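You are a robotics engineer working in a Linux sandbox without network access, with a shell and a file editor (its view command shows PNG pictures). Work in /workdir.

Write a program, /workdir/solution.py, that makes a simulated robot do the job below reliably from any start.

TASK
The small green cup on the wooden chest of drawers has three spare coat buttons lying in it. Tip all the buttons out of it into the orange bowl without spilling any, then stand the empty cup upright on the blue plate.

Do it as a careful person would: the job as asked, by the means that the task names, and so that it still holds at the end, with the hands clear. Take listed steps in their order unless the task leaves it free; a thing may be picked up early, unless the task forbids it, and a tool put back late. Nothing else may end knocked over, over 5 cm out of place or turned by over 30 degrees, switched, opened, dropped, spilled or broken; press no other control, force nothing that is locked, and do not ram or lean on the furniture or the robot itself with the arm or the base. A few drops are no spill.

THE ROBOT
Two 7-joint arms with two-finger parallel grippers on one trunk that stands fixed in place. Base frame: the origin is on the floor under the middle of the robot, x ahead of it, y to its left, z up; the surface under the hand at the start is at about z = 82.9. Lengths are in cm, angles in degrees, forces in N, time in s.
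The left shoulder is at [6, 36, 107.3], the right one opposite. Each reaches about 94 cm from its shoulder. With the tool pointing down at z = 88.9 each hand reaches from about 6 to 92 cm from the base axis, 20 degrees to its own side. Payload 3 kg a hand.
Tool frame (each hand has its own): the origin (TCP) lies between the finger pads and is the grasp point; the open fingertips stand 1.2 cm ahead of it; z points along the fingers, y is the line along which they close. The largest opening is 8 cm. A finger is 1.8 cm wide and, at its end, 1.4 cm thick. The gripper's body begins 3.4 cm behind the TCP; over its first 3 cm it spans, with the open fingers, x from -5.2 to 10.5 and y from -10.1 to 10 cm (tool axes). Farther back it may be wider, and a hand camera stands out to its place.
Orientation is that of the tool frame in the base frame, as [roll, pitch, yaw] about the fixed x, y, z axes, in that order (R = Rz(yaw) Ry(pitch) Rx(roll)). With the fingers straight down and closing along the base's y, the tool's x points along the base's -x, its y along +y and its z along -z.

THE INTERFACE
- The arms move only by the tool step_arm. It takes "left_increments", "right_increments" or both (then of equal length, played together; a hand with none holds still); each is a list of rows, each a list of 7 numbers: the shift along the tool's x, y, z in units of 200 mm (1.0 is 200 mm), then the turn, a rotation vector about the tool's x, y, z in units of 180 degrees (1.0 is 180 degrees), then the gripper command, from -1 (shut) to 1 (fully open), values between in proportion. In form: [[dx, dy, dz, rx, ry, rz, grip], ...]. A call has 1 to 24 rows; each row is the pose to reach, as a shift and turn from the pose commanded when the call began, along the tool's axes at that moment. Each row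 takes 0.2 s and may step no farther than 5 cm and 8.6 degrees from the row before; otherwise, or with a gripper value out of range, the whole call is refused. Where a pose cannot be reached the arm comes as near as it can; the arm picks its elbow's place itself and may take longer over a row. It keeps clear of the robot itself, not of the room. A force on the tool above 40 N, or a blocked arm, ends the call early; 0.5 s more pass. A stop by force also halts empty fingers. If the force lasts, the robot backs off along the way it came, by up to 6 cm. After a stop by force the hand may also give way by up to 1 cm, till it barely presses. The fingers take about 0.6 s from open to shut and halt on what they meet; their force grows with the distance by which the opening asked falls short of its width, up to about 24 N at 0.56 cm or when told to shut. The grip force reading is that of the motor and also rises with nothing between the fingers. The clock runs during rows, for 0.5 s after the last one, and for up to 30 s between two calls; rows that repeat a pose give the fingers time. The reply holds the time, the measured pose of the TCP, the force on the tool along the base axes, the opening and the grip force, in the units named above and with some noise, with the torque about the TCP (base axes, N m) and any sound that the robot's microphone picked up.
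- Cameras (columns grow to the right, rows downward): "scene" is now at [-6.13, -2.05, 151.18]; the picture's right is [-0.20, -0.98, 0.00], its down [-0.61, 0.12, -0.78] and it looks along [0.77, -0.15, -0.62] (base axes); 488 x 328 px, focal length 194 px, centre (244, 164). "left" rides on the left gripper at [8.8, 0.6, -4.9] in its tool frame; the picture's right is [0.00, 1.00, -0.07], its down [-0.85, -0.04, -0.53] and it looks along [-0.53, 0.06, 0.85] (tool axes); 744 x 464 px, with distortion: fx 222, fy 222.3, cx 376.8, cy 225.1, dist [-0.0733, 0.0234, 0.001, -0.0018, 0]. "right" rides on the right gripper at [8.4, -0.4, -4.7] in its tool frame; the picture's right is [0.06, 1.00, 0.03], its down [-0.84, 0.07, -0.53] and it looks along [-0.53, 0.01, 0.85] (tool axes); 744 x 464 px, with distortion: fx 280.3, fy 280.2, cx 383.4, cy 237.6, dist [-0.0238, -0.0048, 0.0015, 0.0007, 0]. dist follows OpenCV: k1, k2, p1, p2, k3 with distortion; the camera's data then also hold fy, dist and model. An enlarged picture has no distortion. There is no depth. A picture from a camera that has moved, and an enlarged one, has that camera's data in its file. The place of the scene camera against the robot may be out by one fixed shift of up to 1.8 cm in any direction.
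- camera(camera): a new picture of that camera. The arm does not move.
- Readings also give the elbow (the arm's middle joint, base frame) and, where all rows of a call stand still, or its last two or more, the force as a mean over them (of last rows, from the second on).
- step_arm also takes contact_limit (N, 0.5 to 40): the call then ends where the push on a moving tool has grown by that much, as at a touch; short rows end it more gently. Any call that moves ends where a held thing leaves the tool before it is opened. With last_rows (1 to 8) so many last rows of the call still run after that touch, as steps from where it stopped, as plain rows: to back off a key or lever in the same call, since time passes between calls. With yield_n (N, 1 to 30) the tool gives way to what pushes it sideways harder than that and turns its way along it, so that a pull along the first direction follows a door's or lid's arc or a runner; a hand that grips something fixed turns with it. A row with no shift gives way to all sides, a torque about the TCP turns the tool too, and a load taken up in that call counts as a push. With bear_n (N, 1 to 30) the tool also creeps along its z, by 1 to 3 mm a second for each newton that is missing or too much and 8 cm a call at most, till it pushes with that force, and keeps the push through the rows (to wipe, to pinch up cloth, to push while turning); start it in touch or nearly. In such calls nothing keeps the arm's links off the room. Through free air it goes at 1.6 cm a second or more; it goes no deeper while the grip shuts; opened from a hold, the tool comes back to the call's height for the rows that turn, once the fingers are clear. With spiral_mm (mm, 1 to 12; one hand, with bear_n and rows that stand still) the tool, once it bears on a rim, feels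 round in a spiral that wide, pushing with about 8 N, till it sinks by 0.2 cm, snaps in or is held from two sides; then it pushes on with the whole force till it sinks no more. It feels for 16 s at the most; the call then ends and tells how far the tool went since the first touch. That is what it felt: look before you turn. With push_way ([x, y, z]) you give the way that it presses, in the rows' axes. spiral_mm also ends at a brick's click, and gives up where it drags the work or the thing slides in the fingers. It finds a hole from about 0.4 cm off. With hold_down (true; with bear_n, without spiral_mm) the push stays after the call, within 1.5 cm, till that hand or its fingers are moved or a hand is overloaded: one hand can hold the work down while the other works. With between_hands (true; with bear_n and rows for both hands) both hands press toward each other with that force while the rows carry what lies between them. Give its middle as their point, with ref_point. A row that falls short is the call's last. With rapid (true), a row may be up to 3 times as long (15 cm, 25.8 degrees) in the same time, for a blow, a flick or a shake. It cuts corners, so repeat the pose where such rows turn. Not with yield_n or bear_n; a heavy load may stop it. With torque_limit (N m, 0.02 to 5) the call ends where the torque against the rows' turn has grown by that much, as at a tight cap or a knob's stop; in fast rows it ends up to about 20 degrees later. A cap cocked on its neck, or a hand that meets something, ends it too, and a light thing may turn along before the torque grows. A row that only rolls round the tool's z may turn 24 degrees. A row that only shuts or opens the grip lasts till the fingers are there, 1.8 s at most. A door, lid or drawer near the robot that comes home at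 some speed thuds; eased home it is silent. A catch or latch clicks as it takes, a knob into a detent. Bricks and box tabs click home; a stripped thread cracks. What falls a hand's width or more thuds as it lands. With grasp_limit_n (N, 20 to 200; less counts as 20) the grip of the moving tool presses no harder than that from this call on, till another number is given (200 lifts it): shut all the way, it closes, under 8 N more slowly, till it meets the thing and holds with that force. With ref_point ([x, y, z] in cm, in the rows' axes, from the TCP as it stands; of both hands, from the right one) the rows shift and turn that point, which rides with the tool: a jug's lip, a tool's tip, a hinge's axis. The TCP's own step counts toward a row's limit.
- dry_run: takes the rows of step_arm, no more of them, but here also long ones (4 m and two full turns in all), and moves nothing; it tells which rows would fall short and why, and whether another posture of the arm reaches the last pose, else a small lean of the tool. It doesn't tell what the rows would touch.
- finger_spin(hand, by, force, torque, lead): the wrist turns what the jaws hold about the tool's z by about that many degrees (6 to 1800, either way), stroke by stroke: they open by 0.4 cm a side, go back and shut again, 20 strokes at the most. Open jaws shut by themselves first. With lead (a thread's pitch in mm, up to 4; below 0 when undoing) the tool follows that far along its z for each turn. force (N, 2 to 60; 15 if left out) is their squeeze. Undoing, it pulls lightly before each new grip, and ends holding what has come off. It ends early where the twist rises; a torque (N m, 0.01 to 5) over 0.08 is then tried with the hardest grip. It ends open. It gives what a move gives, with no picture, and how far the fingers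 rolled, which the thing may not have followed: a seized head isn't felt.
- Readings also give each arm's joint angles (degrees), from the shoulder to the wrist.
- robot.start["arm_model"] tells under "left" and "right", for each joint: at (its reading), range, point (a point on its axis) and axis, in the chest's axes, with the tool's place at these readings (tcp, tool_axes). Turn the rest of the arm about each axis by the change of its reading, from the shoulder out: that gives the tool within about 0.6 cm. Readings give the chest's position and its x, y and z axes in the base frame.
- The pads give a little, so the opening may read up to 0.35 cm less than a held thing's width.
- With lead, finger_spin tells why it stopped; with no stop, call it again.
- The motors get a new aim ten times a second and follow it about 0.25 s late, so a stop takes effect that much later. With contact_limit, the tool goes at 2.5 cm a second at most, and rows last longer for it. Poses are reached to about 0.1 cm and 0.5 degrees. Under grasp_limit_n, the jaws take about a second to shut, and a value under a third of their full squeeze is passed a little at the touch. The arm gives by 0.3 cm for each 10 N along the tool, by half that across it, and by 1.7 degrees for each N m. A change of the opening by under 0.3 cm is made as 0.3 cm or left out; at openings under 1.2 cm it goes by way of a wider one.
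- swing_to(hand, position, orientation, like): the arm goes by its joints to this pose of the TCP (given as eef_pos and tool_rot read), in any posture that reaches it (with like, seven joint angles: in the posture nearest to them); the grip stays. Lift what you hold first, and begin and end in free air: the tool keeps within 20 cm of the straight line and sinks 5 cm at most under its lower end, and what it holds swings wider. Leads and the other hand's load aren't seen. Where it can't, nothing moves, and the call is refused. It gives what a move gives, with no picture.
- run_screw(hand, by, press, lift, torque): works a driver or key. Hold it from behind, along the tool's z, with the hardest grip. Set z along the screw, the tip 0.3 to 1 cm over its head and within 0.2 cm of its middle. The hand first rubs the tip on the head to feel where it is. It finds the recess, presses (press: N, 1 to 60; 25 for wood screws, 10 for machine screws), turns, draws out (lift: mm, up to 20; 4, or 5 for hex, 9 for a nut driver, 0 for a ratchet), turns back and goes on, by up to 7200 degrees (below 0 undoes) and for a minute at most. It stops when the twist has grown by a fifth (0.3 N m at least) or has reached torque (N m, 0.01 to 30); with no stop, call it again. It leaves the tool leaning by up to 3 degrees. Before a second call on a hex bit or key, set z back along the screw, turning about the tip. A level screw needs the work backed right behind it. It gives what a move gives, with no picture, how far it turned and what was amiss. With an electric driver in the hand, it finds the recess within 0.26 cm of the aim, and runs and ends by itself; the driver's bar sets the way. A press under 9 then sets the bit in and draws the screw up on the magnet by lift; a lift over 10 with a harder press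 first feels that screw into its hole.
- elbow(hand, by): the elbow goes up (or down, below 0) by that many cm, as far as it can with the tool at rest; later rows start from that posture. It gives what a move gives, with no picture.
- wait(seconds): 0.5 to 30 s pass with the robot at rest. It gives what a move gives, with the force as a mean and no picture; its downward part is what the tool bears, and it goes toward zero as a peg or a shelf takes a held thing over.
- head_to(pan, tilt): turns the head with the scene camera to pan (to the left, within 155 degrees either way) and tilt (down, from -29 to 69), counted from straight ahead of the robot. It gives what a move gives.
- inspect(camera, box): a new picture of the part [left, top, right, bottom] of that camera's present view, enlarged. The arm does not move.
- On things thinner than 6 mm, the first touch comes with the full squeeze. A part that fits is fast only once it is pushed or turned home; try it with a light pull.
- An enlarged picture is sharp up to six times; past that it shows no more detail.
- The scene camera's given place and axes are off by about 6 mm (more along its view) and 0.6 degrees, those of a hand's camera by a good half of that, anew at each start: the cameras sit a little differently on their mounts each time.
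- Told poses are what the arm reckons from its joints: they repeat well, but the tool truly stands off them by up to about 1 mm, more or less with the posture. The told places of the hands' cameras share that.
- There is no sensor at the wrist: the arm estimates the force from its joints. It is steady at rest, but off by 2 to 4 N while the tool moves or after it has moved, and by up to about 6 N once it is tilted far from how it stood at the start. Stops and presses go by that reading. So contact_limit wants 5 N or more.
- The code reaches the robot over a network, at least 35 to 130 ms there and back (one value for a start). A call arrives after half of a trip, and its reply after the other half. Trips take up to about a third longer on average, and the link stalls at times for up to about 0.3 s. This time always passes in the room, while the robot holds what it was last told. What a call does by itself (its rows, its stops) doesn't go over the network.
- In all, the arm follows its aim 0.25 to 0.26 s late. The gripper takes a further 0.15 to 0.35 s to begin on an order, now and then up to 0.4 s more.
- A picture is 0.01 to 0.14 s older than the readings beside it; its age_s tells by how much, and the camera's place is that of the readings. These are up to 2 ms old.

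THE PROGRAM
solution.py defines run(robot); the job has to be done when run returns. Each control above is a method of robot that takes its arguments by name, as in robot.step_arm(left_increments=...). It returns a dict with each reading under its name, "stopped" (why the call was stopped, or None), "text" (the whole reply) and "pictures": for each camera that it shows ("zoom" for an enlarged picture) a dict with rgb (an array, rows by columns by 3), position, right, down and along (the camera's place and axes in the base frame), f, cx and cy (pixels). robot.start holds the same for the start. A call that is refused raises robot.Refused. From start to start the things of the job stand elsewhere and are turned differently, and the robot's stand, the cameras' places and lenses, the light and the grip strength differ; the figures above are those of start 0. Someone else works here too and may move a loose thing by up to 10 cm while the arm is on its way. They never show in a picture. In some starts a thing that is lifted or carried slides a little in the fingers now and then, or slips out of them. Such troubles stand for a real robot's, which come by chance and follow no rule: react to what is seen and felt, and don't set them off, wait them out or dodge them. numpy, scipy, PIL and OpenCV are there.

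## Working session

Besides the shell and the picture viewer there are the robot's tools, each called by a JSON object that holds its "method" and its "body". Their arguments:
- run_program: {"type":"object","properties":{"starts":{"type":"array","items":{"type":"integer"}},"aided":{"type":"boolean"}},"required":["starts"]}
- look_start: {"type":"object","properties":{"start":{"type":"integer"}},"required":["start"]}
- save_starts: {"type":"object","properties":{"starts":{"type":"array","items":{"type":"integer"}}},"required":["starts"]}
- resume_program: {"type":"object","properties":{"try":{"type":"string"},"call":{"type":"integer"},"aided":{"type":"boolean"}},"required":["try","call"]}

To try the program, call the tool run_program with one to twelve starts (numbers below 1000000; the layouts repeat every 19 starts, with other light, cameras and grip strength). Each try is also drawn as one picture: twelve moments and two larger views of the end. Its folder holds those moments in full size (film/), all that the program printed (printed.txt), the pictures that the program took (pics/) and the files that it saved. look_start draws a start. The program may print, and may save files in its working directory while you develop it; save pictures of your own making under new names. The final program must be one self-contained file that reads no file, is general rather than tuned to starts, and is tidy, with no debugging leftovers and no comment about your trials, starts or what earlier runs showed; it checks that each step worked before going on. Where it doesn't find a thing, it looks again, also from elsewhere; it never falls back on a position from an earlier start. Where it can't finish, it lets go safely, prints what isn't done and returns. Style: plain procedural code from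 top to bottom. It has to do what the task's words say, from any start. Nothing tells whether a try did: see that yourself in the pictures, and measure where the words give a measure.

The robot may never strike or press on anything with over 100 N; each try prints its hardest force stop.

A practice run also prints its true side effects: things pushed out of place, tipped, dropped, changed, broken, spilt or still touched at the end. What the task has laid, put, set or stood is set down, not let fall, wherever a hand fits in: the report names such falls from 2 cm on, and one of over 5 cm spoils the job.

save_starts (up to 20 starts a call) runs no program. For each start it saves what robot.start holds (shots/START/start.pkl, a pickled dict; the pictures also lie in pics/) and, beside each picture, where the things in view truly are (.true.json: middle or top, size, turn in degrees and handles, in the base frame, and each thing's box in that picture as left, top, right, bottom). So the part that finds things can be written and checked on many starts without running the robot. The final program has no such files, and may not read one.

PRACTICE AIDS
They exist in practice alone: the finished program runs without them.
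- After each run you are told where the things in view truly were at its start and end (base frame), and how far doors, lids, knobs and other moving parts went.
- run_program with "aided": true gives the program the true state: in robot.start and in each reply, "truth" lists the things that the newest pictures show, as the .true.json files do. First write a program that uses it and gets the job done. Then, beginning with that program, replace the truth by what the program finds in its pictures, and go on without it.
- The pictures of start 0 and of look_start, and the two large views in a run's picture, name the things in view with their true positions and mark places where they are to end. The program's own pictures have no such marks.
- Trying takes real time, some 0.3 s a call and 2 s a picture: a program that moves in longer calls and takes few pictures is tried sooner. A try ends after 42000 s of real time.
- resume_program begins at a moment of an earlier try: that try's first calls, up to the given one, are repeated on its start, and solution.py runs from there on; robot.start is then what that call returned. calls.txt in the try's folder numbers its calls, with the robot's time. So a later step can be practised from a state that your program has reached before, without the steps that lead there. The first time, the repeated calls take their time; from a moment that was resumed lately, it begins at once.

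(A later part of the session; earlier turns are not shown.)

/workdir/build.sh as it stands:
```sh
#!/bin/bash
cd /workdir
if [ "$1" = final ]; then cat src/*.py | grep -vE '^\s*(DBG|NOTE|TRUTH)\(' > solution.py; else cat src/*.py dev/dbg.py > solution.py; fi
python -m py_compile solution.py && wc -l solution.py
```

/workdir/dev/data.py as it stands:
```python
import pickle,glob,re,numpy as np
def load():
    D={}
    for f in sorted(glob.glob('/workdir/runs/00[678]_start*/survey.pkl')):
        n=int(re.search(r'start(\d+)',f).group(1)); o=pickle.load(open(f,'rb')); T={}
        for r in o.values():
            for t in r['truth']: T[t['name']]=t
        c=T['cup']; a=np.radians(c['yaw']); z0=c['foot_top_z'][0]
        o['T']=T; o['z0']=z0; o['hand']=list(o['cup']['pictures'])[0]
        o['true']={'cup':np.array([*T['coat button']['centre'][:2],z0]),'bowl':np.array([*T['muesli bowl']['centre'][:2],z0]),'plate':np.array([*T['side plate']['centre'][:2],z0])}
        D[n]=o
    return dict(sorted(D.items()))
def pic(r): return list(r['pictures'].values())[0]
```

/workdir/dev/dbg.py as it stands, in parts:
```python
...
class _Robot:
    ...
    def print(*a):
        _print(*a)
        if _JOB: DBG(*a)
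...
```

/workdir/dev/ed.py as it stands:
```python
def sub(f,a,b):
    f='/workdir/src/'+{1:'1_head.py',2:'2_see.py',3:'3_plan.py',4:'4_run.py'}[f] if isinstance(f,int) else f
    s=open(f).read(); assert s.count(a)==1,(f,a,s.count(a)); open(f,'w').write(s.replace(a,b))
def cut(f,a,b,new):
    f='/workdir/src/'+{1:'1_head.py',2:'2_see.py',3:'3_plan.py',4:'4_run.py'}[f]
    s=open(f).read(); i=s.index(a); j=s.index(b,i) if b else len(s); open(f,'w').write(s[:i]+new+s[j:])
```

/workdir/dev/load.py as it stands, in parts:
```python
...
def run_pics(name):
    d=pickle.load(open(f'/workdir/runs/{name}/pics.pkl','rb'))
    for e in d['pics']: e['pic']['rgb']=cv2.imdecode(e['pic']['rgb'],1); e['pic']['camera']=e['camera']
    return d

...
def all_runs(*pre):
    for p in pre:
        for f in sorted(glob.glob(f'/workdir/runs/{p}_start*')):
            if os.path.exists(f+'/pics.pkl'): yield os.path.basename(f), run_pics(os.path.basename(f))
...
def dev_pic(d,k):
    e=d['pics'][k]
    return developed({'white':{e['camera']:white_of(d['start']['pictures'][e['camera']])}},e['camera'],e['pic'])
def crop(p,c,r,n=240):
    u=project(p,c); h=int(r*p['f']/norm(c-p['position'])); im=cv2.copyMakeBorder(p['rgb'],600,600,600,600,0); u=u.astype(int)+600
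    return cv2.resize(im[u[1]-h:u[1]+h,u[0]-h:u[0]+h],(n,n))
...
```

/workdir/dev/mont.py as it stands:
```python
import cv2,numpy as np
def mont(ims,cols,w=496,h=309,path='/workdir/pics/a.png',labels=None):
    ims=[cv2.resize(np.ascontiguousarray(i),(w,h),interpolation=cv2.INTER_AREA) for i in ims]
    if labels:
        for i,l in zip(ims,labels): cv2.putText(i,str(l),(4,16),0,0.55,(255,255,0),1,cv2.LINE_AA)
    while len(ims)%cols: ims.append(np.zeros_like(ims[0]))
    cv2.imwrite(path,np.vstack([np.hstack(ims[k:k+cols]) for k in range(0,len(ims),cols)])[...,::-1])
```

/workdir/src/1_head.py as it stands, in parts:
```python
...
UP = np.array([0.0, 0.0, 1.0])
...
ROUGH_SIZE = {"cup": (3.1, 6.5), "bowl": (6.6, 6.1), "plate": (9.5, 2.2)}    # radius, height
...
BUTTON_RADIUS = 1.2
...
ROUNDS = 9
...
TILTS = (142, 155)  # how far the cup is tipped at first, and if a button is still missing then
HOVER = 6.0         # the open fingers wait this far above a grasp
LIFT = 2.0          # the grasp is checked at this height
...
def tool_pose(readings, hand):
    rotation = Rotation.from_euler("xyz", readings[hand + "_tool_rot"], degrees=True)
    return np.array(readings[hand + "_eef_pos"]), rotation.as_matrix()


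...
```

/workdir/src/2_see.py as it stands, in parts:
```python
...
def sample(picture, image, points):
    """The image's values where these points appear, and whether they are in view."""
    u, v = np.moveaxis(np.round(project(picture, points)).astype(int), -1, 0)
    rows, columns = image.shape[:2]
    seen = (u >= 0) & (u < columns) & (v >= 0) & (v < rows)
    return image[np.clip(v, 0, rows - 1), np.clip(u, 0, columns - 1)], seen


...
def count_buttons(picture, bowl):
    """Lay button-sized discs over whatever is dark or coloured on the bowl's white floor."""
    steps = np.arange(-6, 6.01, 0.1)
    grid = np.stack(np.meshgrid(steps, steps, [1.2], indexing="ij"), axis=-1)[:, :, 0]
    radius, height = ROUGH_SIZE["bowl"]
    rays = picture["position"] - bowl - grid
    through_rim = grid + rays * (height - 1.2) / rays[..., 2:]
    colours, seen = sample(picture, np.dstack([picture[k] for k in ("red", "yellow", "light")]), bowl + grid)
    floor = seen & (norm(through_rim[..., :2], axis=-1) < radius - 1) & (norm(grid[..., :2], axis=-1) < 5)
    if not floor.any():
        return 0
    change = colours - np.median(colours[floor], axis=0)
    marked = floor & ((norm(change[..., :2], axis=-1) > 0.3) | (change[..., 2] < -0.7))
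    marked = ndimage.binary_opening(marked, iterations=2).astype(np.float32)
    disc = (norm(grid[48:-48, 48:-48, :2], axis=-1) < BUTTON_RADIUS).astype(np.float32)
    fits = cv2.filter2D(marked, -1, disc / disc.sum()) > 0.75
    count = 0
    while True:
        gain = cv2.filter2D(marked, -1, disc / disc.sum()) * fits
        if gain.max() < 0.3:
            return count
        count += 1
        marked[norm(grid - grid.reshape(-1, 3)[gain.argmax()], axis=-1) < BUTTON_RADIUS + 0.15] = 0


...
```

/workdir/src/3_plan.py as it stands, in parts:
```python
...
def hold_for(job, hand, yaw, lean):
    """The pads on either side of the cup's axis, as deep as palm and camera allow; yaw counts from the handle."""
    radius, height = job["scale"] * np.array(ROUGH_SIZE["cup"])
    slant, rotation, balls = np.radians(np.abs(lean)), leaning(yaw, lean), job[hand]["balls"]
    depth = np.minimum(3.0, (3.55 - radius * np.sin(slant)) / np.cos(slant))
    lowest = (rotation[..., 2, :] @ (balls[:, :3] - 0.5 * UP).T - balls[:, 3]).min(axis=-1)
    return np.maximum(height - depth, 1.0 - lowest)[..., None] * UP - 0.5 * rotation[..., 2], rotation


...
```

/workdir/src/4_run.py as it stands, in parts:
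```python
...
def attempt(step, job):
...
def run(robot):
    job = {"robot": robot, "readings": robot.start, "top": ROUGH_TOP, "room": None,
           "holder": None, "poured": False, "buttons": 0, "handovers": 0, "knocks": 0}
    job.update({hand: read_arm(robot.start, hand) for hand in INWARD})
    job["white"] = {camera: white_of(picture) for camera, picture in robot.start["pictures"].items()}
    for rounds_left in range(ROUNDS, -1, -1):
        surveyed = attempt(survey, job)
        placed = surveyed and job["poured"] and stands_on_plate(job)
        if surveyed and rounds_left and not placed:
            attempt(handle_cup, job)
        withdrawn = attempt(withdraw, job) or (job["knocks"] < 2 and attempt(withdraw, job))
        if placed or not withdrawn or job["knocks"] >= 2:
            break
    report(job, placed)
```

View /workdir/pics/a.png

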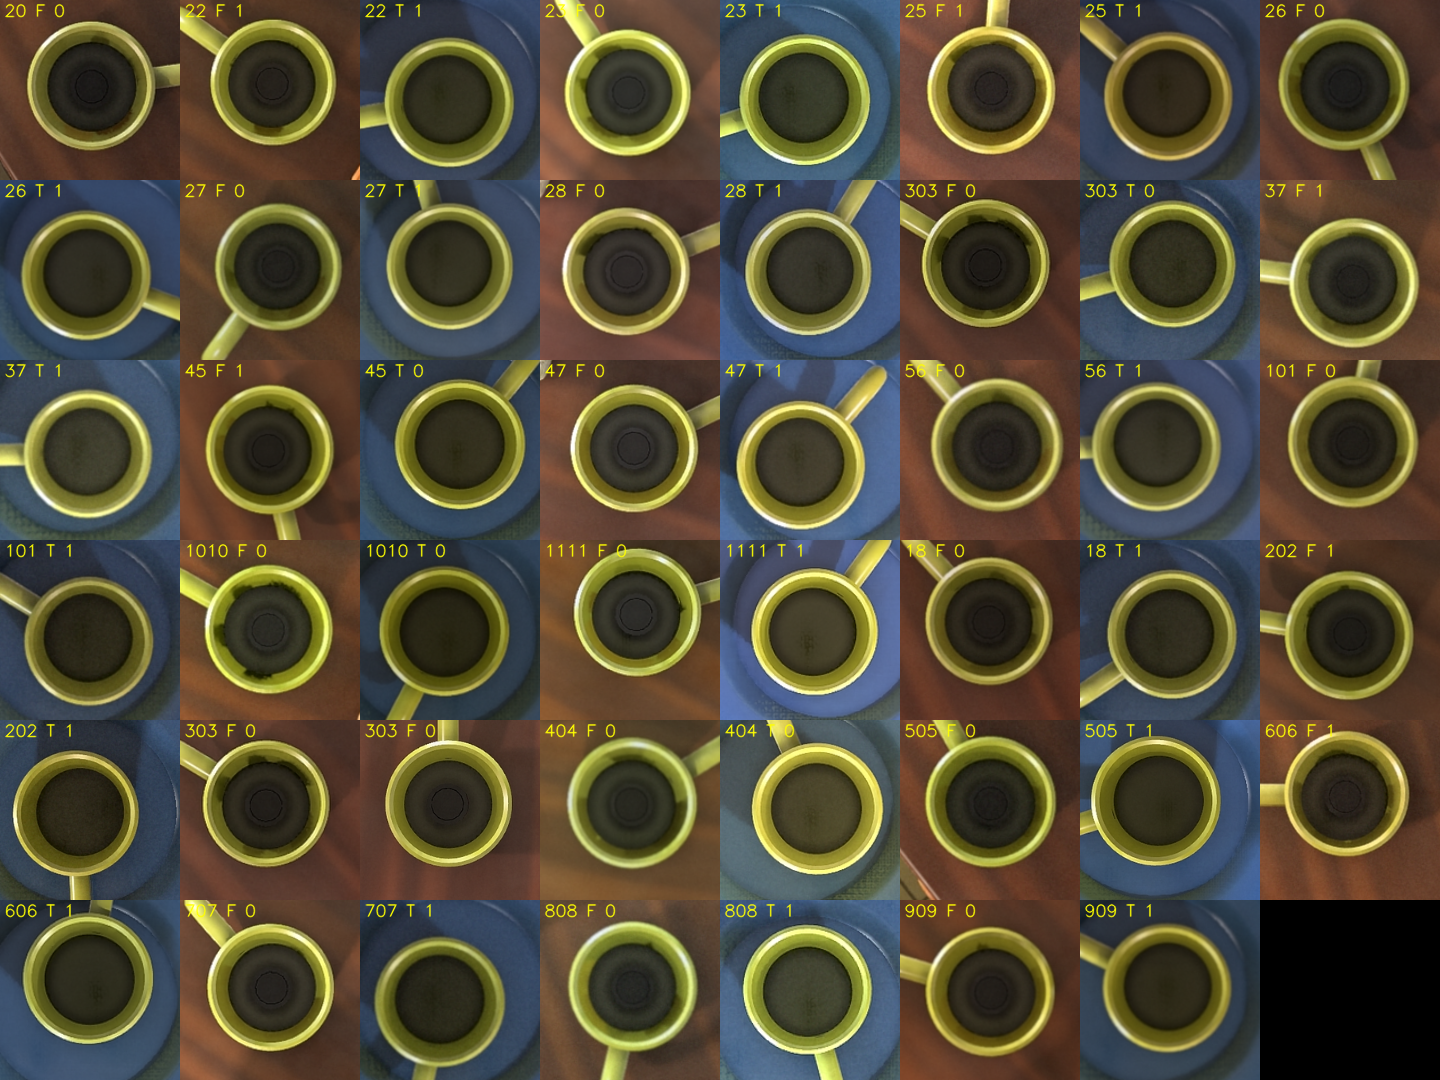

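```bash
cd /workdir/dev && cat > t21.py <<'EOF'
from load import *
def gains(picture, bowl, R=BUTTON_RADIUS):
    steps = np.arange(-6, 6.01, 0.1)
    grid = np.stack(np.meshgrid(steps, steps, [1.2], indexing="ij"), axis=-1)[:, :, 0]
    radius, height = ROUGH_SIZE["bowl"]
    rays = picture["position"] - bowl - grid
    through_rim = grid + rays * (height - 1.2) / rays[..., 2:]
    colours, seen = sample(picture, np.dstack([picture[k] for k in ("red", "yellow", "light")]), bowl + grid)
    floor = seen & (norm(through_rim[..., :2], axis=-1) < radius - 1) & (norm(grid[..., :2], axis=-1) < 5)
    change = colours - np.median(colours[floor], axis=0)
    marked = floor & ((norm(change[..., :2], axis=-1) > 0.3) | (change[..., 2] < -0.7))
    marked = ndimage.binary_opening(marked, iterations=2).astype(np.float32)
    im=sample(picture,picture['rgb'],bowl+grid)[0].copy(); im[~floor]//=2
    im[(marked>0)&~ndimage.binary_erosion(marked)]=(0,255,0)
    disc = (norm(grid[48:-48, 48:-48, :2], axis=-1) < R).astype(np.float32)
    fits = cv2.filter2D(marked, -1, disc / disc.sum()) > 0.75
    G=[]
    for _ in range(4):
        gain = cv2.filter2D(marked, -1, disc / disc.sum()) * fits
        G.append(gain.max())
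        marked[norm(grid - grid.reshape(-1, 3)[gain.argmax()], axis=-1) < R + 0.15] = 0
    return np.array(G),im
ims=[];L=[];A=[]
for name,d in all_runs(*sys.argv[1:]):
    for k,e in enumerate(d['pics']):
        if e['kind']=='inspect' and 'count_arrivals' in e['stack']:
            G,im=gains(dev_pic(d,k),e['job']['bowl']); A.append(G)
            if G[2]<0.4 or G[3]>0.08: ims.append(im); L.append(name[9:]+' %.2f %.2f'%(G[2],G[3]))
A=np.array(A); print(len(A)); print(np.sort(A[:,2])[:20]); print(np.sort(A[:,3])[::-1][:20])
mont(ims,6,240,240,labels=L)
EOF
python t21.py 014 015 016 020; grep -h "bowl for count" ../runs/020*/log.txt
```

```text
48
[0.13 0.2  0.21 0.24 0.25 0.26 0.28 0.28 0.3  0.34 0.37 0.38 0.39 0.41 0.42 0.45 0.53 0.69 0.71 0.74]
[0.11 0.09 0.08 0.06 0.06 0.06 0.05 0.03 0.02 0.02 0.02 0.02 0.02 0.02 0.01 0.01 0.01 0.01 0.01 0.01]
  bowl for count 0.67 [0.3 0.  0. ]
  bowl for count 0.96 [0. 0. 0.]
  bowl for count 0.69 [ 0.  -0.3  0. ]
  bowl for count 0.71 [0. 0. 0.]
  bowl for count 1.0 [0. 0. 0.]
  bowl for count 0.58 [0.3 0.  0. ]
  bowl for count 0.96 [0. 0. 0.]
  bowl for count 0.96 [ 0.  -0.9  0. ]
  bowl for count 0.96 [ 0.  -0.9  0. ]
  bowl for count 0.98 [0. 0. 0.]
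  bowl for count 0.69 [-0.3  0.   0. ]
  bowl for count 0.96 [0. 0. 0.]
  bowl for count 0.94 [ 0.6 -0.3  0. ]
  bowl for count 0.98 [0. 0. 0.]
  bowl for count 0.65 [-0.3 -0.6  0. ]
  bowl for count 1.0 [0. 0. 0.]
  bowl for count 0.75 [0.  0.3 0. ]
  bowl for count 0.98 [0. 0. 0.]
  bowl for count 1.0 [0.  0.3 0. ]
  bowl for count 1.0 [0.  0.3 0. ]
  bowl for count 0.98 [0. 0. 0.]
  bowl for count 0.79 [-0.3  0.   0. ]
  bowl for count 1.0 [0. 0. 0.]
  bowl for count 0.79 [-0.3  0.9  0. ]
  bowl for count 0.94 [0. 0. 0.]
```

View /workdir/pics/a.png

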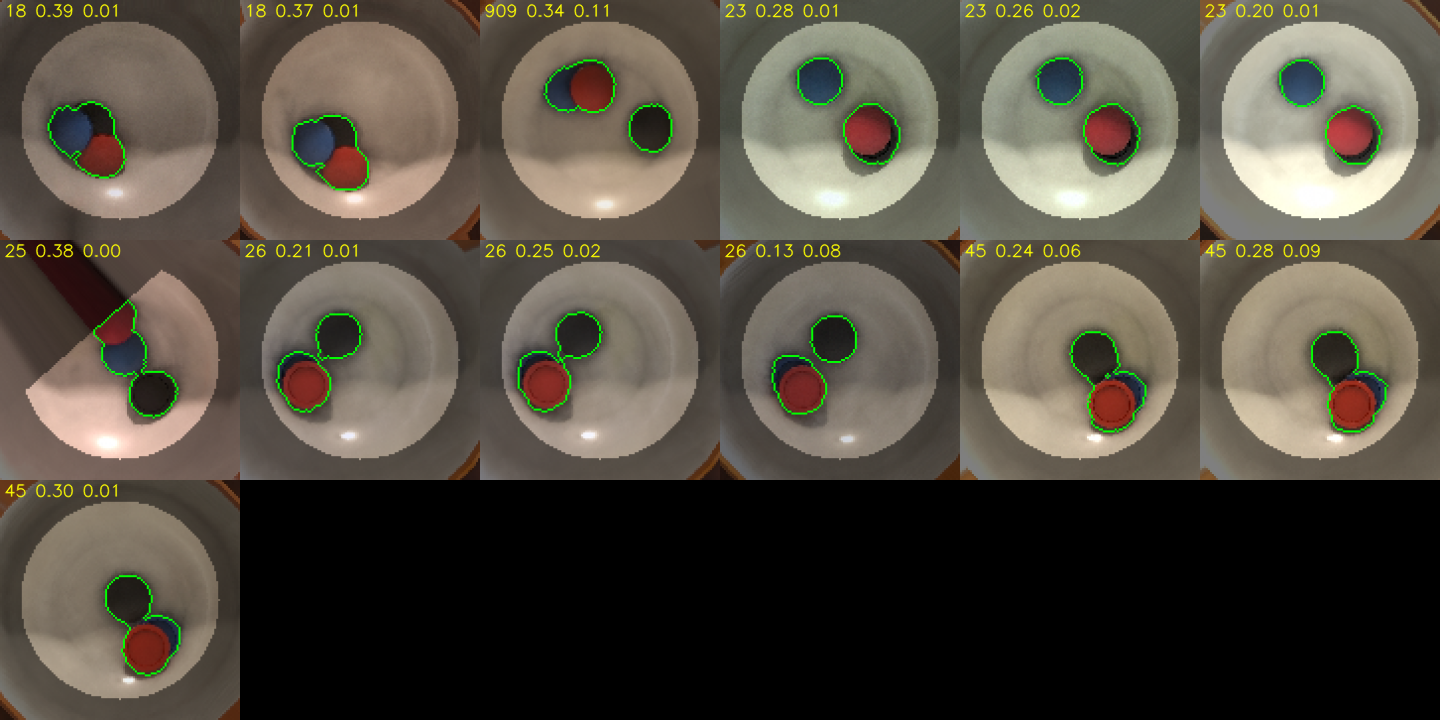

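```bash
cd /workdir && cat > /tmp/e.py <<'EOF'
import sys; sys.path.insert(0,'dev')
from ed import *
sub(2,'if gain.max() < 0.3:','if gain.max() < 0.18:')
sub(2,'''"""Lay button-sized discs over whatever is dark or coloured on the bowl's white floor."""''','''"""Lay button-sized discs, which may overlap, over whatever is dark or coloured on the bowl's white floor."""''')
sub(1,'''HOVER = 6.0 ''','''PAD = 0.3           # the middle of the finger pads lies this far ahead of the TCP
HOVER = 6.0 ''')
sub(3,'(3.55 - radius','(3.05 + PAD - radius')
sub(3,'(balls[:, :3] - 0.5 * UP)','(balls[:, :3] - PAD * UP)')
sub(3,'* UP - 0.5 * rotation[..., 2]','* UP - PAD * rotation[..., 2]')
sub(4,'''    for rounds_left in range(ROUNDS, -1, -1):
        surveyed = attempt(survey, job)
''','''    misses = 0
    for rounds_left in range(ROUNDS, -1, -1):
        surveyed = attempt(survey, job)
        misses = 0 if surveyed else misses + 1
''')
sub(4,'''or job["knocks"] >= 2:''','''or job["knocks"] >= 2 or misses >= 3:''')
EOF
python /tmp/e.py && ./build.sh && cat dev/pt.sh && (cd dev && timeout 550 ./pt.sh 2>&1 | tail -45 | cut -c1-200)
```

```text
1258 solution.py
(python plan_test.py 0 1 2 3 4 5 6 7 8 9 > /tmp/a.txt &  python plan_test.py 10 11 12 13 14 15 16 17 18 010_start3:1 > /tmp/b.txt; wait); cat /tmp/a.txt /tmp/b.txt
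timeout: failed to run command ‘./pt.sh’: Permission denied
```

{"method": "run_program", "body": {"starts": [20,0,404,3,7,808,19,29,30,31,32,33], "aided": true}}

```text
start 20: the program ran to its end; ended at 157 s after 107 calls; force stops 0; side effects: none; picture: runs/021_start20/film.png
truly, at the start (base frame, cm): cup middle [65.6, 16.3, 86.7], turned -23.0 degrees; muesli bowl middle [65.1, -1.2, 86.5], turned 5.0 degrees; coat button middle [63.9, 17.0, 85.3], turned -43.0 degrees; side plate middle [86.7, -25.1, 84.6], turned -102.0 degrees; hand cream bottle middle [72.1, 31.3, 88.7], turned 162.0 degrees; hall table lamp middle [89.1, -55.8, 116.0], turned -179.0 degrees; earphone case middle [62.3, 35.4, 84.5], turned 180.0 degrees
truly, at the end (base frame, cm): cup middle [86.2, -25.9, 87.2], turned -95.0 degrees; muesli bowl middle [65.1, -1.2, 86.5], turned 5.0 degrees; coat button middle [66.3, -1.2, 84.3], turned 99.0 degrees; coat button middle [63.5, 0.0, 84.3], turned -76.0 degrees; coat button middle [63.9, -1.6, 84.6], turned 110.0 degrees; side plate middle [86.7, -25.1, 84.6], turned -102.0 degrees; earphone case middle [62.3, 35.4, 84.5], turned 180.0 degrees; hand cream bottle middle [72.1, 31.3, 88.7], turned 162.0 degrees
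truly, parts that move: top left pine drawer slides from 0 (shut) to 314 (open) mm: 0 at the start, 0 to 0 on the way, 0 at the end; top right pine drawer slides from 0 (shut) to 314 (open) mm: 0 at the start, 0 to 0 on the way, 0 at the end
Done: all 3 buttons lie in the bowl.
Done: the cup stands upright on the plate.

start 0: the program ran to its end; ended at 143 s after 97 calls; force stops 0; side effects: none; picture: runs/021_start0/film.png
truly, at the start (base frame, cm): cup middle [75.7, 4.4, 86.2], turned -82.0 degrees; muesli bowl middle [88.8, -9.0, 86.0], turned -175.0 degrees; side plate middle [65.9, -26.2, 84.0], turned -33.0 degrees; hall table lamp middle [85.2, -55.0, 115.4], turned -149.0 degrees; hand cream bottle middle [70.3, 21.8, 88.2], turned 121.0 degrees; earphone case middle [66.1, 30.7, 84.0], turned 153.0 degrees
truly, at the end (base frame, cm): cup middle [66.5, -24.2, 86.7], turned 114.0 degrees; muesli bowl middle [88.8, -9.0, 86.0], turned -175.0 degrees; side plate middle [65.9, -26.2, 84.0], turned -33.0 degrees; earphone case middle [66.1, 30.7, 84.0], turned 153.0 degrees
truly, parts that move: top left pine drawer slides from 0 (shut) to 314 (open) mm: 0 at the start, 0 to 0 on the way, 0 at the end; top right pine drawer slides from 0 (shut) to 314 (open) mm: 0 at the start, 0 to 0 on the way, 0 at the end
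Done: all 3 buttons lie in the bowl.
Done: the cup stands upright on the plate.

start 404: the program ran to its end; ended at 161 s after 111 calls; force stops 0; side effects: none; picture: runs/021_start404/film.png
truly, at the start (base frame, cm): cup middle [68.3, 13.2, 85.3], turned -3.0 degrees; muesli bowl middle [54.2, -5.1, 85.1], turned 130.0 degrees; coat button middle [66.4, 13.3, 83.9], turned -23.0 degrees; side plate middle [87.2, -12.1, 83.1], turned -126.0 degrees; cordless phone middle [65.7, 25.7, 95.7], turned -46.0 degrees; hand cream bottle middle [42.9, 7.8, 86.7], turned -126.0 degrees; earphone case middle [33.2, 13.6, 83.0], turned 164.0 degrees; phone charger middle [66.3, 26.2, 90.0], turned -46.0 degrees
truly, at the end (base frame, cm): cup middle [88.5, -12.7, 85.8], turned 9.0 degrees; muesli bowl middle [54.2, -5.1, 85.1], turned 130.0 degrees; coat button middle [53.0, -3.0, 82.9], turned 21.0 degrees; coat button middle [53.8, -7.3, 82.9], turned -50.0 degrees; coat button middle [52.1, -4.7, 83.1], turned 4.0 degrees; side plate middle [87.2, -12.1, 83.1], turned -126.0 degrees; cordless phone middle [65.7, 25.7, 95.7], turned -46.0 degrees; earphone case middle [33.2, 13.6, 83.0], turned 164.0 degrees; hand cream bottle middle [42.9, 7.8, 86.7], turned -126.0 degrees; travel adapter middle [56.6, 34.2, 83.1], turned -173.0 degrees
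truly, parts that move: top left pine drawer slides from 0 (shut) to 314 (open) mm: 44.2 at the start, 44.2 to 44.2 on the way, 44.2 at the end; top right pine drawer slides from 0 (shut) to 314 (open) mm: 0 at the start, 0 to 0 on the way, 0 at the end
Done: all 3 buttons lie in the bowl.
Done: the cup stands upright on the plate.

start 3: the program ran to its end; ended at 172 s after 131 calls; force stops 0; side effects: none; picture: runs/021_start3/film.png
truly, at the start (base frame, cm): cup middle [82.3, 13.4, 84.8], turned 86.0 degrees; muesli bowl middle [80.7, -1.6, 84.6], turned -98.0 degrees; coat button middle [82.2, 11.5, 83.4], turned 66.0 degrees; side plate middle [86.2, -23.1, 82.7], turned -15.0 degrees; hand cream bottle middle [74.6, 34.4, 86.2], turned -160.0 degrees; earphone case middle [66.0, 36.1, 82.5], turned 175.0 degrees; cordless phone middle [100.3, 24.5, 95.3], turned -89.0 degrees
truly, at the end (base frame, cm): cup middle [88.2, -22.0, 85.3], turned 21.0 degrees; muesli bowl middle [80.7, -1.6, 84.6], turned -98.0 degrees; side plate middle [86.2, -23.1, 82.7], turned -15.0 degrees; earphone case middle [66.0, 36.1, 82.5], turned 175.0 degrees
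truly, parts that move: top left pine drawer slides from 0 (shut) to 314 (open) mm: 0 at the start, 0 to 0 on the way, 0 at the end; top right pine drawer slides from 0 (shut) to 314 (open) mm: 47.6 at the start, 47.6 to 47.6 on the way, 47.6 at the end
Trouble: the cup is not between the fingers
Done: all 3 buttons lie in the bowl.
Done: the cup stands upright on the plate.

start 7: the program ran to its end; ended at 160 s after 102 calls; force stops 0; side effects: none; picture: runs/021_start7/film.png
truly, at the start (base frame, cm): cup middle [76.8, 28.2, 86.0], turned -101.0 degrees; muesli bowl middle [67.4, 3.2, 85.8], turned -168.0 degrees; coat button middle [77.1, 30.0, 84.6], turned -121.0 degrees; side plate middle [81.1, -17.7, 83.8], turned -99.0 degrees; hand cream bottle middle [74.1, 39.9, 87.6], turned -169.0 degrees
truly, at the end (base frame, cm): cup middle [81.3, -19.9, 86.5], turned -74.0 degrees; muesli bowl middle [67.4, 3.2, 85.8], turned -168.0 degrees; coat button middle [67.6, 1.4, 83.6], turned -156.0 degrees; coat button middle [68.1, 4.5, 83.6], turned -53.0 degrees; coat button middle [65.6, 4.7, 83.6], turned 112.0 degrees; side plate middle [81.1, -17.7, 83.8], turned -99.0 degrees; earphone case middle [65.8, 43.5, 83.7], turned -159.0 degrees
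truly, parts that move: top left pine drawer slides from 0 (shut) to 314 (open) mm: 0 at the start, 0 to 0 on the way, 0 at the end; top right pine drawer slides from 0 (shut) to 314 (open) mm: 0 at the start, 0 to 0 on the way, 0 at the end
Done: all 3 buttons lie in the bowl.
Done: the cup stands upright on the plate.

start 808: the program ran to its end; ended at 201 s after 136 calls; force stops 0; side effects: none; picture: runs/021_start808/film.png
truly, at the start (base frame, cm): cup middle [73.0, 17.3, 86.4], turned -128.0 degrees; muesli bowl middle [61.5, 0.3, 86.2], turned -128.0 degrees; side plate middle [78.0, -23.9, 84.3], turned 96.0 degrees; hand cream bottle middle [67.0, 25.2, 88.2], turned -174.0 degrees; earphone case middle [65.7, 35.9, 86.6], turned 127.0 degrees; cordless phone middle [93.9, 21.9, 97.9], turned -92.0 degrees
truly, at the end (base frame, cm): cup middle [79.9, -24.1, 86.9], turned 10.0 degrees; muesli bowl middle [61.5, 0.3, 86.2], turned -128.0 degrees; coat button middle [63.7, -0.3, 84.0], turned 169.0 degrees; coat button middle [59.5, -0.8, 84.0], turned 14.0 degrees; coat button middle [60.0, 2.1, 84.0], turned 107.0 degrees; side plate middle [78.0, -23.9, 84.3], turned 96.0 degrees; earphone case middle [65.7, 35.9, 86.6], turned 127.0 degrees; hand cream bottle middle [67.0, 25.2, 88.2], turned -174.0 degrees
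truly, parts that move: top left pine drawer slides from 0 (shut) to 314 (open) mm: 0 at the start, 0 to 0 on the way, 0 at the end; top right pine drawer slides from 0 (shut) to 314 (open) mm: 57 at the start, 57 to 57 on the way, 57 at the end
Trouble: the cup is not between the fingers
Done: all 3 buttons lie in the bowl.
Done: the cup stands upright on the plate.

start 19: the program ran to its end; ended at 148 s after 108 calls; force stops 0; side effects: none; picture: runs/021_start19/film.png
truly, at the start (base frame, cm): cup middle [75.7, 4.4, 86.2], turned -82.0 degrees; muesli bowl middle [88.8, -9.0, 86.0], turned -175.0 degrees; side plate middle [65.9, -26.2, 84.0], turned -33.0 degrees
truly, at the end (base frame, cm): cup middle [68.1, -25.8, 86.7], turned 26.0 degrees; muesli bowl middle [88.8, -9.0, 86.0], turned -175.0 degrees; coat button middle [87.7, -11.0, 84.2], turned 92.0 degrees; side plate middle [65.9, -26.2, 84.0], turned -33.0 degrees
truly, parts that move: top left pine drawer slides from 0 (shut) to 314 (open) mm: 0 at the start, 0 to 0 on the way, 0 at the end; top right pine drawer slides from 0 (shut) to 314 (open) mm: 0 at the start, 0 to 0 on the way, 0 at the end
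Not sure: the cup was tipped out, but only 2 of 3 buttons show in the bowl.
Done: the cup stands upright on the plate.

start 29: the program ran to its end; ended at 103 s after 75 calls; force stops 0; side effects: none; picture: runs/021_start29/film.png
truly, at the start (base frame, cm): cup middle [73.0, 17.3, 86.4], turned -128.0 degrees; muesli bowl middle [61.5, 0.3, 86.2], turned -128.0 degrees; side plate middle [78.0, -23.9, 84.3], turned 96.0 degrees; hall table lamp middle [84.7, -59.6, 115.7], turned 163.0 degrees
truly, at the end (base frame, cm): cup middle [76.4, -25.7, 86.9], turned -129.0 degrees; muesli bowl middle [61.5, 0.3, 86.2], turned -128.0 degrees; coat button middle [59.5, 1.5, 84.0], turned -39.0 degrees; coat button middle [60.1, -1.6, 84.0], turned -36.0 degrees; coat button middle [62.4, 2.2, 84.0], turned -164.0 degrees; side plate middle [78.0, -23.9, 84.3], turned 96.0 degrees; earphone case middle [65.7, 36.0, 86.6], turned 127.0 degrees; hand cream bottle middle [67.0, 25.2, 88.2], turned -174.0 degrees
truly, parts that move: top left pine drawer slides from 0 (shut) to 314 (open) mm: 0 at the start, 0 to 0 on the way, 0 at the end; top right pine drawer slides from 0 (shut) to 314 (open) mm: 57 at the start, 57 to 57 on the way, 57 at the end
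Done: all 3 buttons lie in the bowl.
Done: the cup stands upright on the plate.

start 30: the program ran to its end; ended at 157 s after 111 calls; force stops 0; side effects: none; picture: runs/021_start30/film.png
truly, at the start (base frame, cm): cup middle [69.0, 14.9, 85.4], turned 79.0 degrees; muesli bowl middle [92.7, -3.9, 85.2], turned -40.0 degrees; coat button middle [68.6, 13.0, 84.0], turned 59.0 degrees; side plate middle [70.6, -30.2, 83.3], turned -45.0 degrees; hand cream bottle middle [71.3, 25.0, 87.4], turned -133.0 degrees; earphone case middle [72.8, 33.4, 84.2], turned 179.0 degrees
truly, at the end (base frame, cm): cup middle [71.6, -29.8, 85.9], turned 44.0 degrees; muesli bowl middle [92.7, -3.9, 85.2], turned -40.0 degrees; side plate middle [70.6, -30.2, 83.3], turned -45.0 degrees
truly, parts that move: top left pine drawer slides from 0 (shut) to 314 (open) mm: 0 at the start, 0 to 0 on the way, 0 at the end; top right pine drawer slides from 0 (shut) to 314 (open) mm: 0 at the start, 0 to 0 on the way, 0 at the end
Done: all 3 buttons lie in the bowl.
Done: the cup stands upright on the plate.

start 31: the program ran to its end; ended at 111 s after 76 calls; force stops 0; side effects: none; picture: runs/021_start31/film.png
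truly, at the start (base frame, cm): cup middle [75.9, 4.2, 85.3], turned 106.0 degrees; muesli bowl middle [91.6, -17.2, 85.1], turned 174.0 degrees; side plate middle [61.8, -24.7, 83.1], turned 81.0 degrees; hand cream bottle middle [75.6, 18.8, 87.2], turned 120.0 degrees; hall table lamp middle [74.4, -64.4, 114.6], turned -164.0 degrees
truly, at the end (base frame, cm): cup middle [61.1, -25.6, 85.8], turned -167.0 degrees; muesli bowl middle [91.6, -17.2, 85.1], turned 174.0 degrees; coat button middle [93.7, -17.8, 82.9], turned 32.0 degrees; side plate middle [61.8, -24.7, 83.1], turned 81.0 degrees; hall table lamp middle [74.4, -64.4, 114.6], turned -164.0 degrees
truly, parts that move: top left pine drawer slides from 0 (shut) to 314 (open) mm: 0 at the start, 0 to 0 on the way, 0 at the end; top right pine drawer slides from 0 (shut) to 314 (open) mm: 0 at the start, 0 to 0 on the way, 0 at the end
Done: all 3 buttons lie in the bowl.
Done: the cup stands upright on the plate.

start 32: the program ran to its end; ended at 283 s after 182 calls; force stops 0; side effects: none; picture: runs/021_start32/film.png
truly, at the start (base frame, cm): cup middle [81.0, 31.7, 85.5], turned -34.0 degrees; muesli bowl middle [70.7, 3.3, 85.3], turned 138.0 degrees; side plate middle [84.2, -18.2, 83.4], turned -154.0 degrees; hand cream bottle middle [62.6, 31.9, 87.0], turned 132.0 degrees; earphone case middle [60.9, 39.5, 83.2], turned 160.0 degrees; cordless phone middle [93.4, 27.8, 96.9], turned -88.0 degrees; hall table lamp middle [89.6, -55.9, 114.8], turned 154.0 degrees
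truly, at the end (base frame, cm): cup middle [85.6, -19.9, 86.0], turned -32.0 degrees; muesli bowl middle [70.7, 3.2, 85.3], turned 138.0 degrees; coat button middle [68.8, 1.9, 83.1], turned -162.0 degrees; coat button middle [70.9, 5.7, 83.1], turned -155.0 degrees; coat button middle [71.3, 3.8, 83.4], turned -92.0 degrees; side plate middle [84.2, -18.2, 83.4], turned -154.0 degrees; hand cream bottle middle [62.6, 31.9, 87.0], turned 132.0 degrees; earphone case middle [60.9, 39.5, 83.2], turned 160.0 degrees
truly, parts that move: top left pine drawer slides from 0 (shut) to 314 (open) mm: 0 at the start, 0 to 0 on the way, 0 at the end; top right pine drawer slides from 0 (shut) to 314 (open) mm: 0 at the start, 0 to 0 on the way, 0 at the end
Trouble: the cup is not between the fingers
Trouble: the cup has slid in the fingers
Trouble: the cup is not between the fingers
Trouble: the cup is not between the fingers
Done: all 3 buttons lie in the bowl.
Done: the cup stands upright on the plate.

start 33: the program ran to its end; ended at 97 s after 70 calls; force stops 0; side effects: none; picture: runs/021_start33/film.png
truly, at the start (base frame, cm): cup middle [68.4, 16.4, 85.0], turned 80.0 degrees; muesli bowl middle [87.6, -5.6, 84.8], turned -130.0 degrees; coat button middle [68.0, 14.6, 83.6], turned 60.0 degrees; side plate middle [70.1, -22.6, 82.8], turned -162.0 degrees; hand cream bottle middle [81.1, 24.0, 86.5], turned 151.0 degrees; earphone case middle [70.4, 33.4, 83.7], turned 141.0 degrees
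truly, at the end (base frame, cm): cup middle [70.1, -22.0, 85.5], turned 105.0 degrees; muesli bowl middle [87.6, -5.6, 84.8], turned -130.0 degrees; coat button middle [86.1, -7.2, 82.6], turned -98.0 degrees; coat button middle [85.8, -4.8, 82.6], turned -159.0 degrees; side plate middle [70.1, -22.6, 82.8], turned -162.0 degrees
truly, parts that move: top left pine drawer slides from 0 (shut) to 314 (open) mm: 39.1 at the start, 39.1 to 39.1 on the way, 39.1 at the end; top right pine drawer slides from 0 (shut) to 314 (open) mm: 0 at the start, 0 to 0 on the way, 0 at the end
Done: all 3 buttons lie in the bowl.
Done: the cup stands upright on the plate.
```

```bash
cd /workdir && python dev/summ.py 021; for s in 3 808 32; do echo == $s; grep -B9 "Trouble" runs/021_start$s/log.txt | grep -E " t [0-9]|slide|Trouble|cost" | sed -E 's/q \[.*dq [0-9.]+//' | cut -c1-130; done; cd dev; python t21.py 021
```

```text
021_start0 dq 5.0 
    R y45.0 l43.0 c10.33 hov[-0.05 -0.09 0.38] s0.17 s0.13 recheck bowl scene 0.0 0.4 9.11 thud107 <buttons 3> <FOUND AGAIN plate [1.44 0.62 0.  ]> <FOUND AGAIN plate [-0.12  0.05  0.  ]> s0.41 touch0.47 <buttons 3>
021_start19 dq 4.0 
    R y-210.0 l43.0 c7.1 hov[-0.18 -0.32 0.4 ] s0.09 s0.02 <buttons 2> <REFUSED> s-0. <buttons 2> s0.06 touch0.57 <buttons 2> <Not sure: the cup was tipped out, but only 2 of 3 buttons show in the bowl.>
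021_start20 dq 9.0 
    L y-45.0 l20.0 c12.03 hov[ 0.11 -0.05 0.08] s-0.02 s0.02 touch0.01 
    R y45.0 l43.0 c8.35 hov[ 0.24 0.16 -0.07] s-0.03 s0.02 <buttons 3> s-0.02 touch0.54 <MISSING ['plate']> <buttons 3>
021_start29 dq 7.0 
    R y-150.0 l43.0 c10.26 hov[-0.15 -0.21 0.28] s0.09 s0.11 <buttons 3> s0.13 touch0.46 <buttons 3>
021_start3 dq 5.0 
    L y-172.5 l43.0 c10.13 hov[-0.17 0.25 0.59] <<stopped in row 5 (left hand): the held thing left the tool; the commanded pose i>> <Trouble: the cup is not between the fingers> 
    L y-172.5 l43.0 c10.16 hov[-0.29 0.27 0.49] s0.09 s0.1 <buttons 3> s0.1 touch0.07 <buttons 3> 
    R y-225.0 l-50.0 c2.6 hov[-0.11 0.14 0.44] s-0.02 s-0.08 touch0.52 <buttons 3>
021_start30 dq 6.0 
    R y30.0 l43.0 c14.98 hov[0.02 0.06 0.05] s-0.02 s-0.03 thud106 <buttons 2> <REFUSED> s-0.04 <buttons 3> s0.04 touch0.46 <buttons 3>
021_start31 dq 4.0 
    R y-15.0 l43.0 c8.62 hov[0.01 0.21 0.05] s0.04 s0.07 <buttons 3> s0.11 touch0.56 <buttons 3>
021_start32 dq 4.0 
    L y37.5 l0.0 c10.36 hov[0.07 0.23 0.27] s-0. <<stopped (left hand): the held thing left the tool; the commanded pose is now the>> <Trouble: the cup is not between the fingers> 
    L y-127.5 l0.0 c9.63 hov[-0.06 0.25 0.17] s-0.01 s0.05 touch-0.05 
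    R y-30.0 l43.0 c5.73 hov[-0.3 0.35 0.73] s-1.95 <Trouble: the cup has slid in the fingers> s-2.01 <<stopped in row 1 (right hand): the held thing left the tool; the commanded pose >> <Trouble: the cup is not between the fingers> 
    R y-30.0 l43.0 c5.67 hov[-0.35 0.31 0.58] s0.06 <<stopped (right hand): the held thing left the tool; the commanded pose is now th>> <Trouble: the cup is not between the fingers> 
    R y0.0 l43.0 c9.79 hov[-0.23 0.11 0.68] s0.08 s0.04 <buttons 3> recheck plate left 0.0 0.33 2.81 s0.1 touch0.48 <buttons 3>
021_start33 dq 3.0 
    R y22.5 l43.0 c6.82 hov[0.09 0.14 0.26] s0.06 s0.03 <buttons 3> s0.1 touch0.46 <buttons 3>
021_start404 dq 6.0 
    R y37.5 l20.0 c11.39 hov[0.07 0.04 0.48] s-0.01 s-0.01 touch-0.06 
    R y45.0 l43.0 c7.58 hov[-0.04 0. 0.37] s-0.01 s0.07 <buttons 3> s0.04 touch0.56 <MISSING ['plate']> <buttons 3>
021_start7 dq 6.0 
    L y-30.0 l-20.0 c13.17 hov[-0.02 -0.2 0.08] s-0.02 s-0.2 touch-0.15 
    R y52.5 l43.0 c8.11 hov[0.03 0.11 0.13] s-0.01 s-0.03 <buttons 3> s0. touch0.46 <buttons 3>
021_start808 dq 5.0 
    R y-157.5 l43.0 c13.02 hov[-0.11 -0.18 -0.07] s0.07 <<stopped (right hand): the held thing left the tool; the commanded pose is now th>> <Trouble: the cup is not between the fingers> 
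    L y-37.5 l20.0 c13.46 hov[-0.2 -0.02 0.03] s-0. s0.03 touch0.02 
    R y45.0 l43.0 c10.02 hov[ 0.12 0.08 -0.1 ] s0.06 s0.04 thud113 <buttons 3> s0.09 touch0.47 <buttons 3>
== 3
      t 22.9 l [82.03 11.86 92.75] w 8.0 0.0 F [ 1.7  2.1 -1.6]  
      t 26.2 l [82.01 11.9  87.83] w 8.0 0.0 F [ 0.6  1.1 -1.6]  
      t 27.9 l [81.94 11.95 87.86] w 6.28 43.7 F [ 2.7  1.5 -2. ]  
      t 29.8 l [81.95 12.   89.87] w 3.82 0.1 F [ 2.9  2.5 -1.2]  stopped in row 5 (left hand): the held thing left the tool; the 
Trouble: the cup is not between the fingers
== 808
      t 38.1 r [74.01 18.42 90.24] w 6.2 31.5 F [ 1.1 -2.3 -2.7]  
  slide [-0.18 -0.04  0.07]
  pour cost 6.65
      t 40.1 r [73.98 18.44 94.12] w 6.2 31.4 F [ 0.6 -0.5 -1.8]  
      t 41.5 r [70.05 11.8  95.57] w 3.13 0.1 F [ 0.3 -1.8  0.3]  stopped (right hand): the held thing left the tool; the commande
Trouble: the cup is not between the fingers
== 32
      t 34.7 l [79.4  33.03 88.21] w 6.25 26.3 F [-0.4 -0.4 -2.1]  
  slide [-0.02 -0.01 -0.  ]
  stand cost 10.1
      t 37.8 l [68.93 19.62 90.23] w 0.0 15.5 F [-1.   0.4  0.8]  stopped (left hand): the held thing left the tool; the commanded
Trouble: the cup is not between the fingers
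      t 119.1 r [65.31 17.28 88.36] w 8.0 0.1 F [-1.8 -0.6 -3. ]  
      t 120.9 r [65.31 17.3  88.44] w 6.3 26.2 F [-0.9  0.1 -2.4]  
      t 122.7 r [65.39 17.23 90.46] w 6.36 0.1 F [-0.7  1.6  0.2]  
  slide [-0.36 -0.05 -1.95]
Trouble: the cup has slid in the fingers
  slide [-0.39 -0.07 -2.01]
      t 123.7 r [65.35 17.27 90.34] w 0.0 18.7 F [-0.2  0.8 -1.8]  stopped in row 1 (right hand): the held thing left the tool; th
Trouble: the cup is not between the fingers
      t 169.6 r [65.1  17.27 90.34] w 6.25 25.5 F [-0.8  1.3 -2.4]  
  slide [ 0.08 -0.05  0.06]
  pour cost 4.1
      t 171.5 r [65.29 16.57 96.94] w 1.02 0.0 F [-0.2  0.9 -1.9]  stopped (right hand): the held thing left the tool; the command
Trouble: the cup is not between the fingers
27
[0.04 0.04 0.05 0.13 0.16 0.19 0.22 0.23 0.69 0.75 0.78 0.84 0.84 0.86 0.87 0.9  0.9  0.9  0.92 0.93]
[0.05 0.02 0.02 0.01 0.01 0.01 0.01 0.   0.   0.   0.   0.   0.   0.   0.   0.   0.   0.   0.   0.  ]
```

View /workdir/pics/a.png

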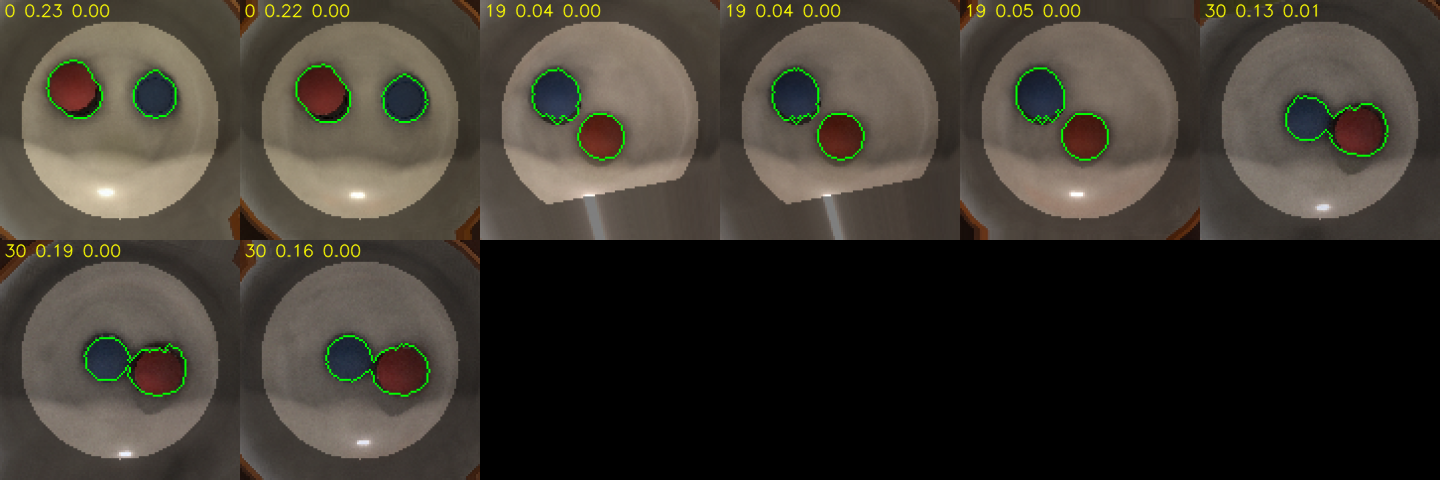

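```bash
cd /workdir/dev; python - <<'EOF'
from load import *
for name,d in all_runs('021'):
    seen={}
    for e in d['pics']:
        if e['job']['poured']:
            for t in e['truth'] or []:
                if t['name']=='coat button': seen[tuple(t['centre'])]=1
                if t['name']=='muesli bowl': b=np.array(t['centre'])
    print(name,[np.array(p)-b for p in seen])
d=run_pics('021_start19')
ks=[k for k,e in enumerate(d['pics']) if e['kind']=='inspect' and e['job']['poured']]
ims=[np.clip(d['pics'][k]['pic']['rgb']*1.6,0,255).astype(np.uint8) for k in ks]
ims=[crop(dict(d['pics'][k]['pic'],rgb=im),(d['pics'][k]['job']['bowl']+UP) if 'count_arrivals' in d['pics'][k]['stack'] else d['pics'][k]['job']['cup']+3*UP,4.5,360) for k,im in zip(ks,ims)]
mont(ims,4,360,360)
for name in ('021_start3','021_start808','021_start32'):
    d=run_pics(name); last=None; print(name)
    for k,e in enumerate(d['pics']):
        c=[t for t in e['truth'] or [] if t['name']=='cup']
        if not c: continue
        c=c[0]; cur=(np.array(c['centre']),c['yaw'],c['tilt'],e['job'].get('holder'))
        if last is not None and last[3] and not cur[3] and 'set_down' not in laste['stack']:
            h=last[3]; z=tool_pose(laste['readings'],h)[1][:,2]
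            print('  ',k,last,'->',cur,'tool z',z)
        last=cur; laste=e
EOF
```

```text
021_start0 [array([-1. , -1.7, -2.3]), array([-1. ,  2.2, -2.3]), array([-1.4, -2. , -1.8])]
021_start19 [array([-0.8, -2. , -2.3]), array([-1.1, -2. , -1.8]), array([ 0.9,  0.2, -2.3])]
021_start20 [array([ 1.2,  0. , -2.2]), array([-1.6,  1.2, -2.2]), array([-1.2, -0.4, -1.9])]
021_start29 [array([-2. ,  1.2, -2.2]), array([-1.4, -1.9, -2.2]), array([ 0.9,  1.9, -2.2])]
021_start3 [array([ 1.6,  1.9, -2.2]), array([ 1. , -0.5, -2.2]), array([-0.5, -2.4, -2.2])]
021_start30 [array([ 0.6,  1.7, -2.2]), array([ 0. , -0.6, -2.2]), array([ 0.6,  2. , -1.7])]
021_start31 [array([ 0.1,  2.3, -2.2]), array([-2.1,  1.3, -2.2]), array([ 2.1, -0.6, -2.2])]
021_start32 [array([-1.9, -1.3, -2.2]), array([ 0.2,  2.5, -2.2]), array([ 0.6,  0.6, -1.9])]
021_start33 [array([-0.2,  2.5, -2.2]), array([-1.5, -1.6, -2.2]), array([-1.8,  0.8, -2.2])]
021_start404 [array([-1.2,  2.1, -2.2]), array([-0.4, -2.2, -2.2]), array([-2.1,  0.4, -2. ])]
021_start7 [array([ 0.2, -1.8, -2.2]), array([ 0.7,  1.3, -2.2]), array([-1.8,  1.5, -2.2])]
021_start808 [array([ 2.2, -0.6, -2.2]), array([-2. , -1.1, -2.2]), array([-1.5,  1.8, -2.2])]
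021_start3
   9 (array([82.1, 13.4, 84.8]), 85.0, 0, 'left') -> (array([82.2, 12.8, 84.8]), 86.0, 0, None) tool z [ 0.02 -0.68 -0.73]
021_start808
   10 (array([72.9, 17.2, 88.5]), -128.0, 1, 'right') -> (array([70. , 12.8, 86.4]), -147.0, 0, None) tool z [ 0.19  0.65 -0.73]
021_start32
   10 (array([80.9, 32. , 87.5]), -34.0, 0, 'left') -> (array([73.5, 23.8, 85.5]), 38.0, 0, None) tool z [ 0. -0. -1.]
   42 (array([67.3, 18.2, 87.5]), 30.0, 0, 'right') -> (array([68.9, 15.5, 85.5]), -20.0, 0, None) tool z [ 0.68  0.01 -0.73]
```

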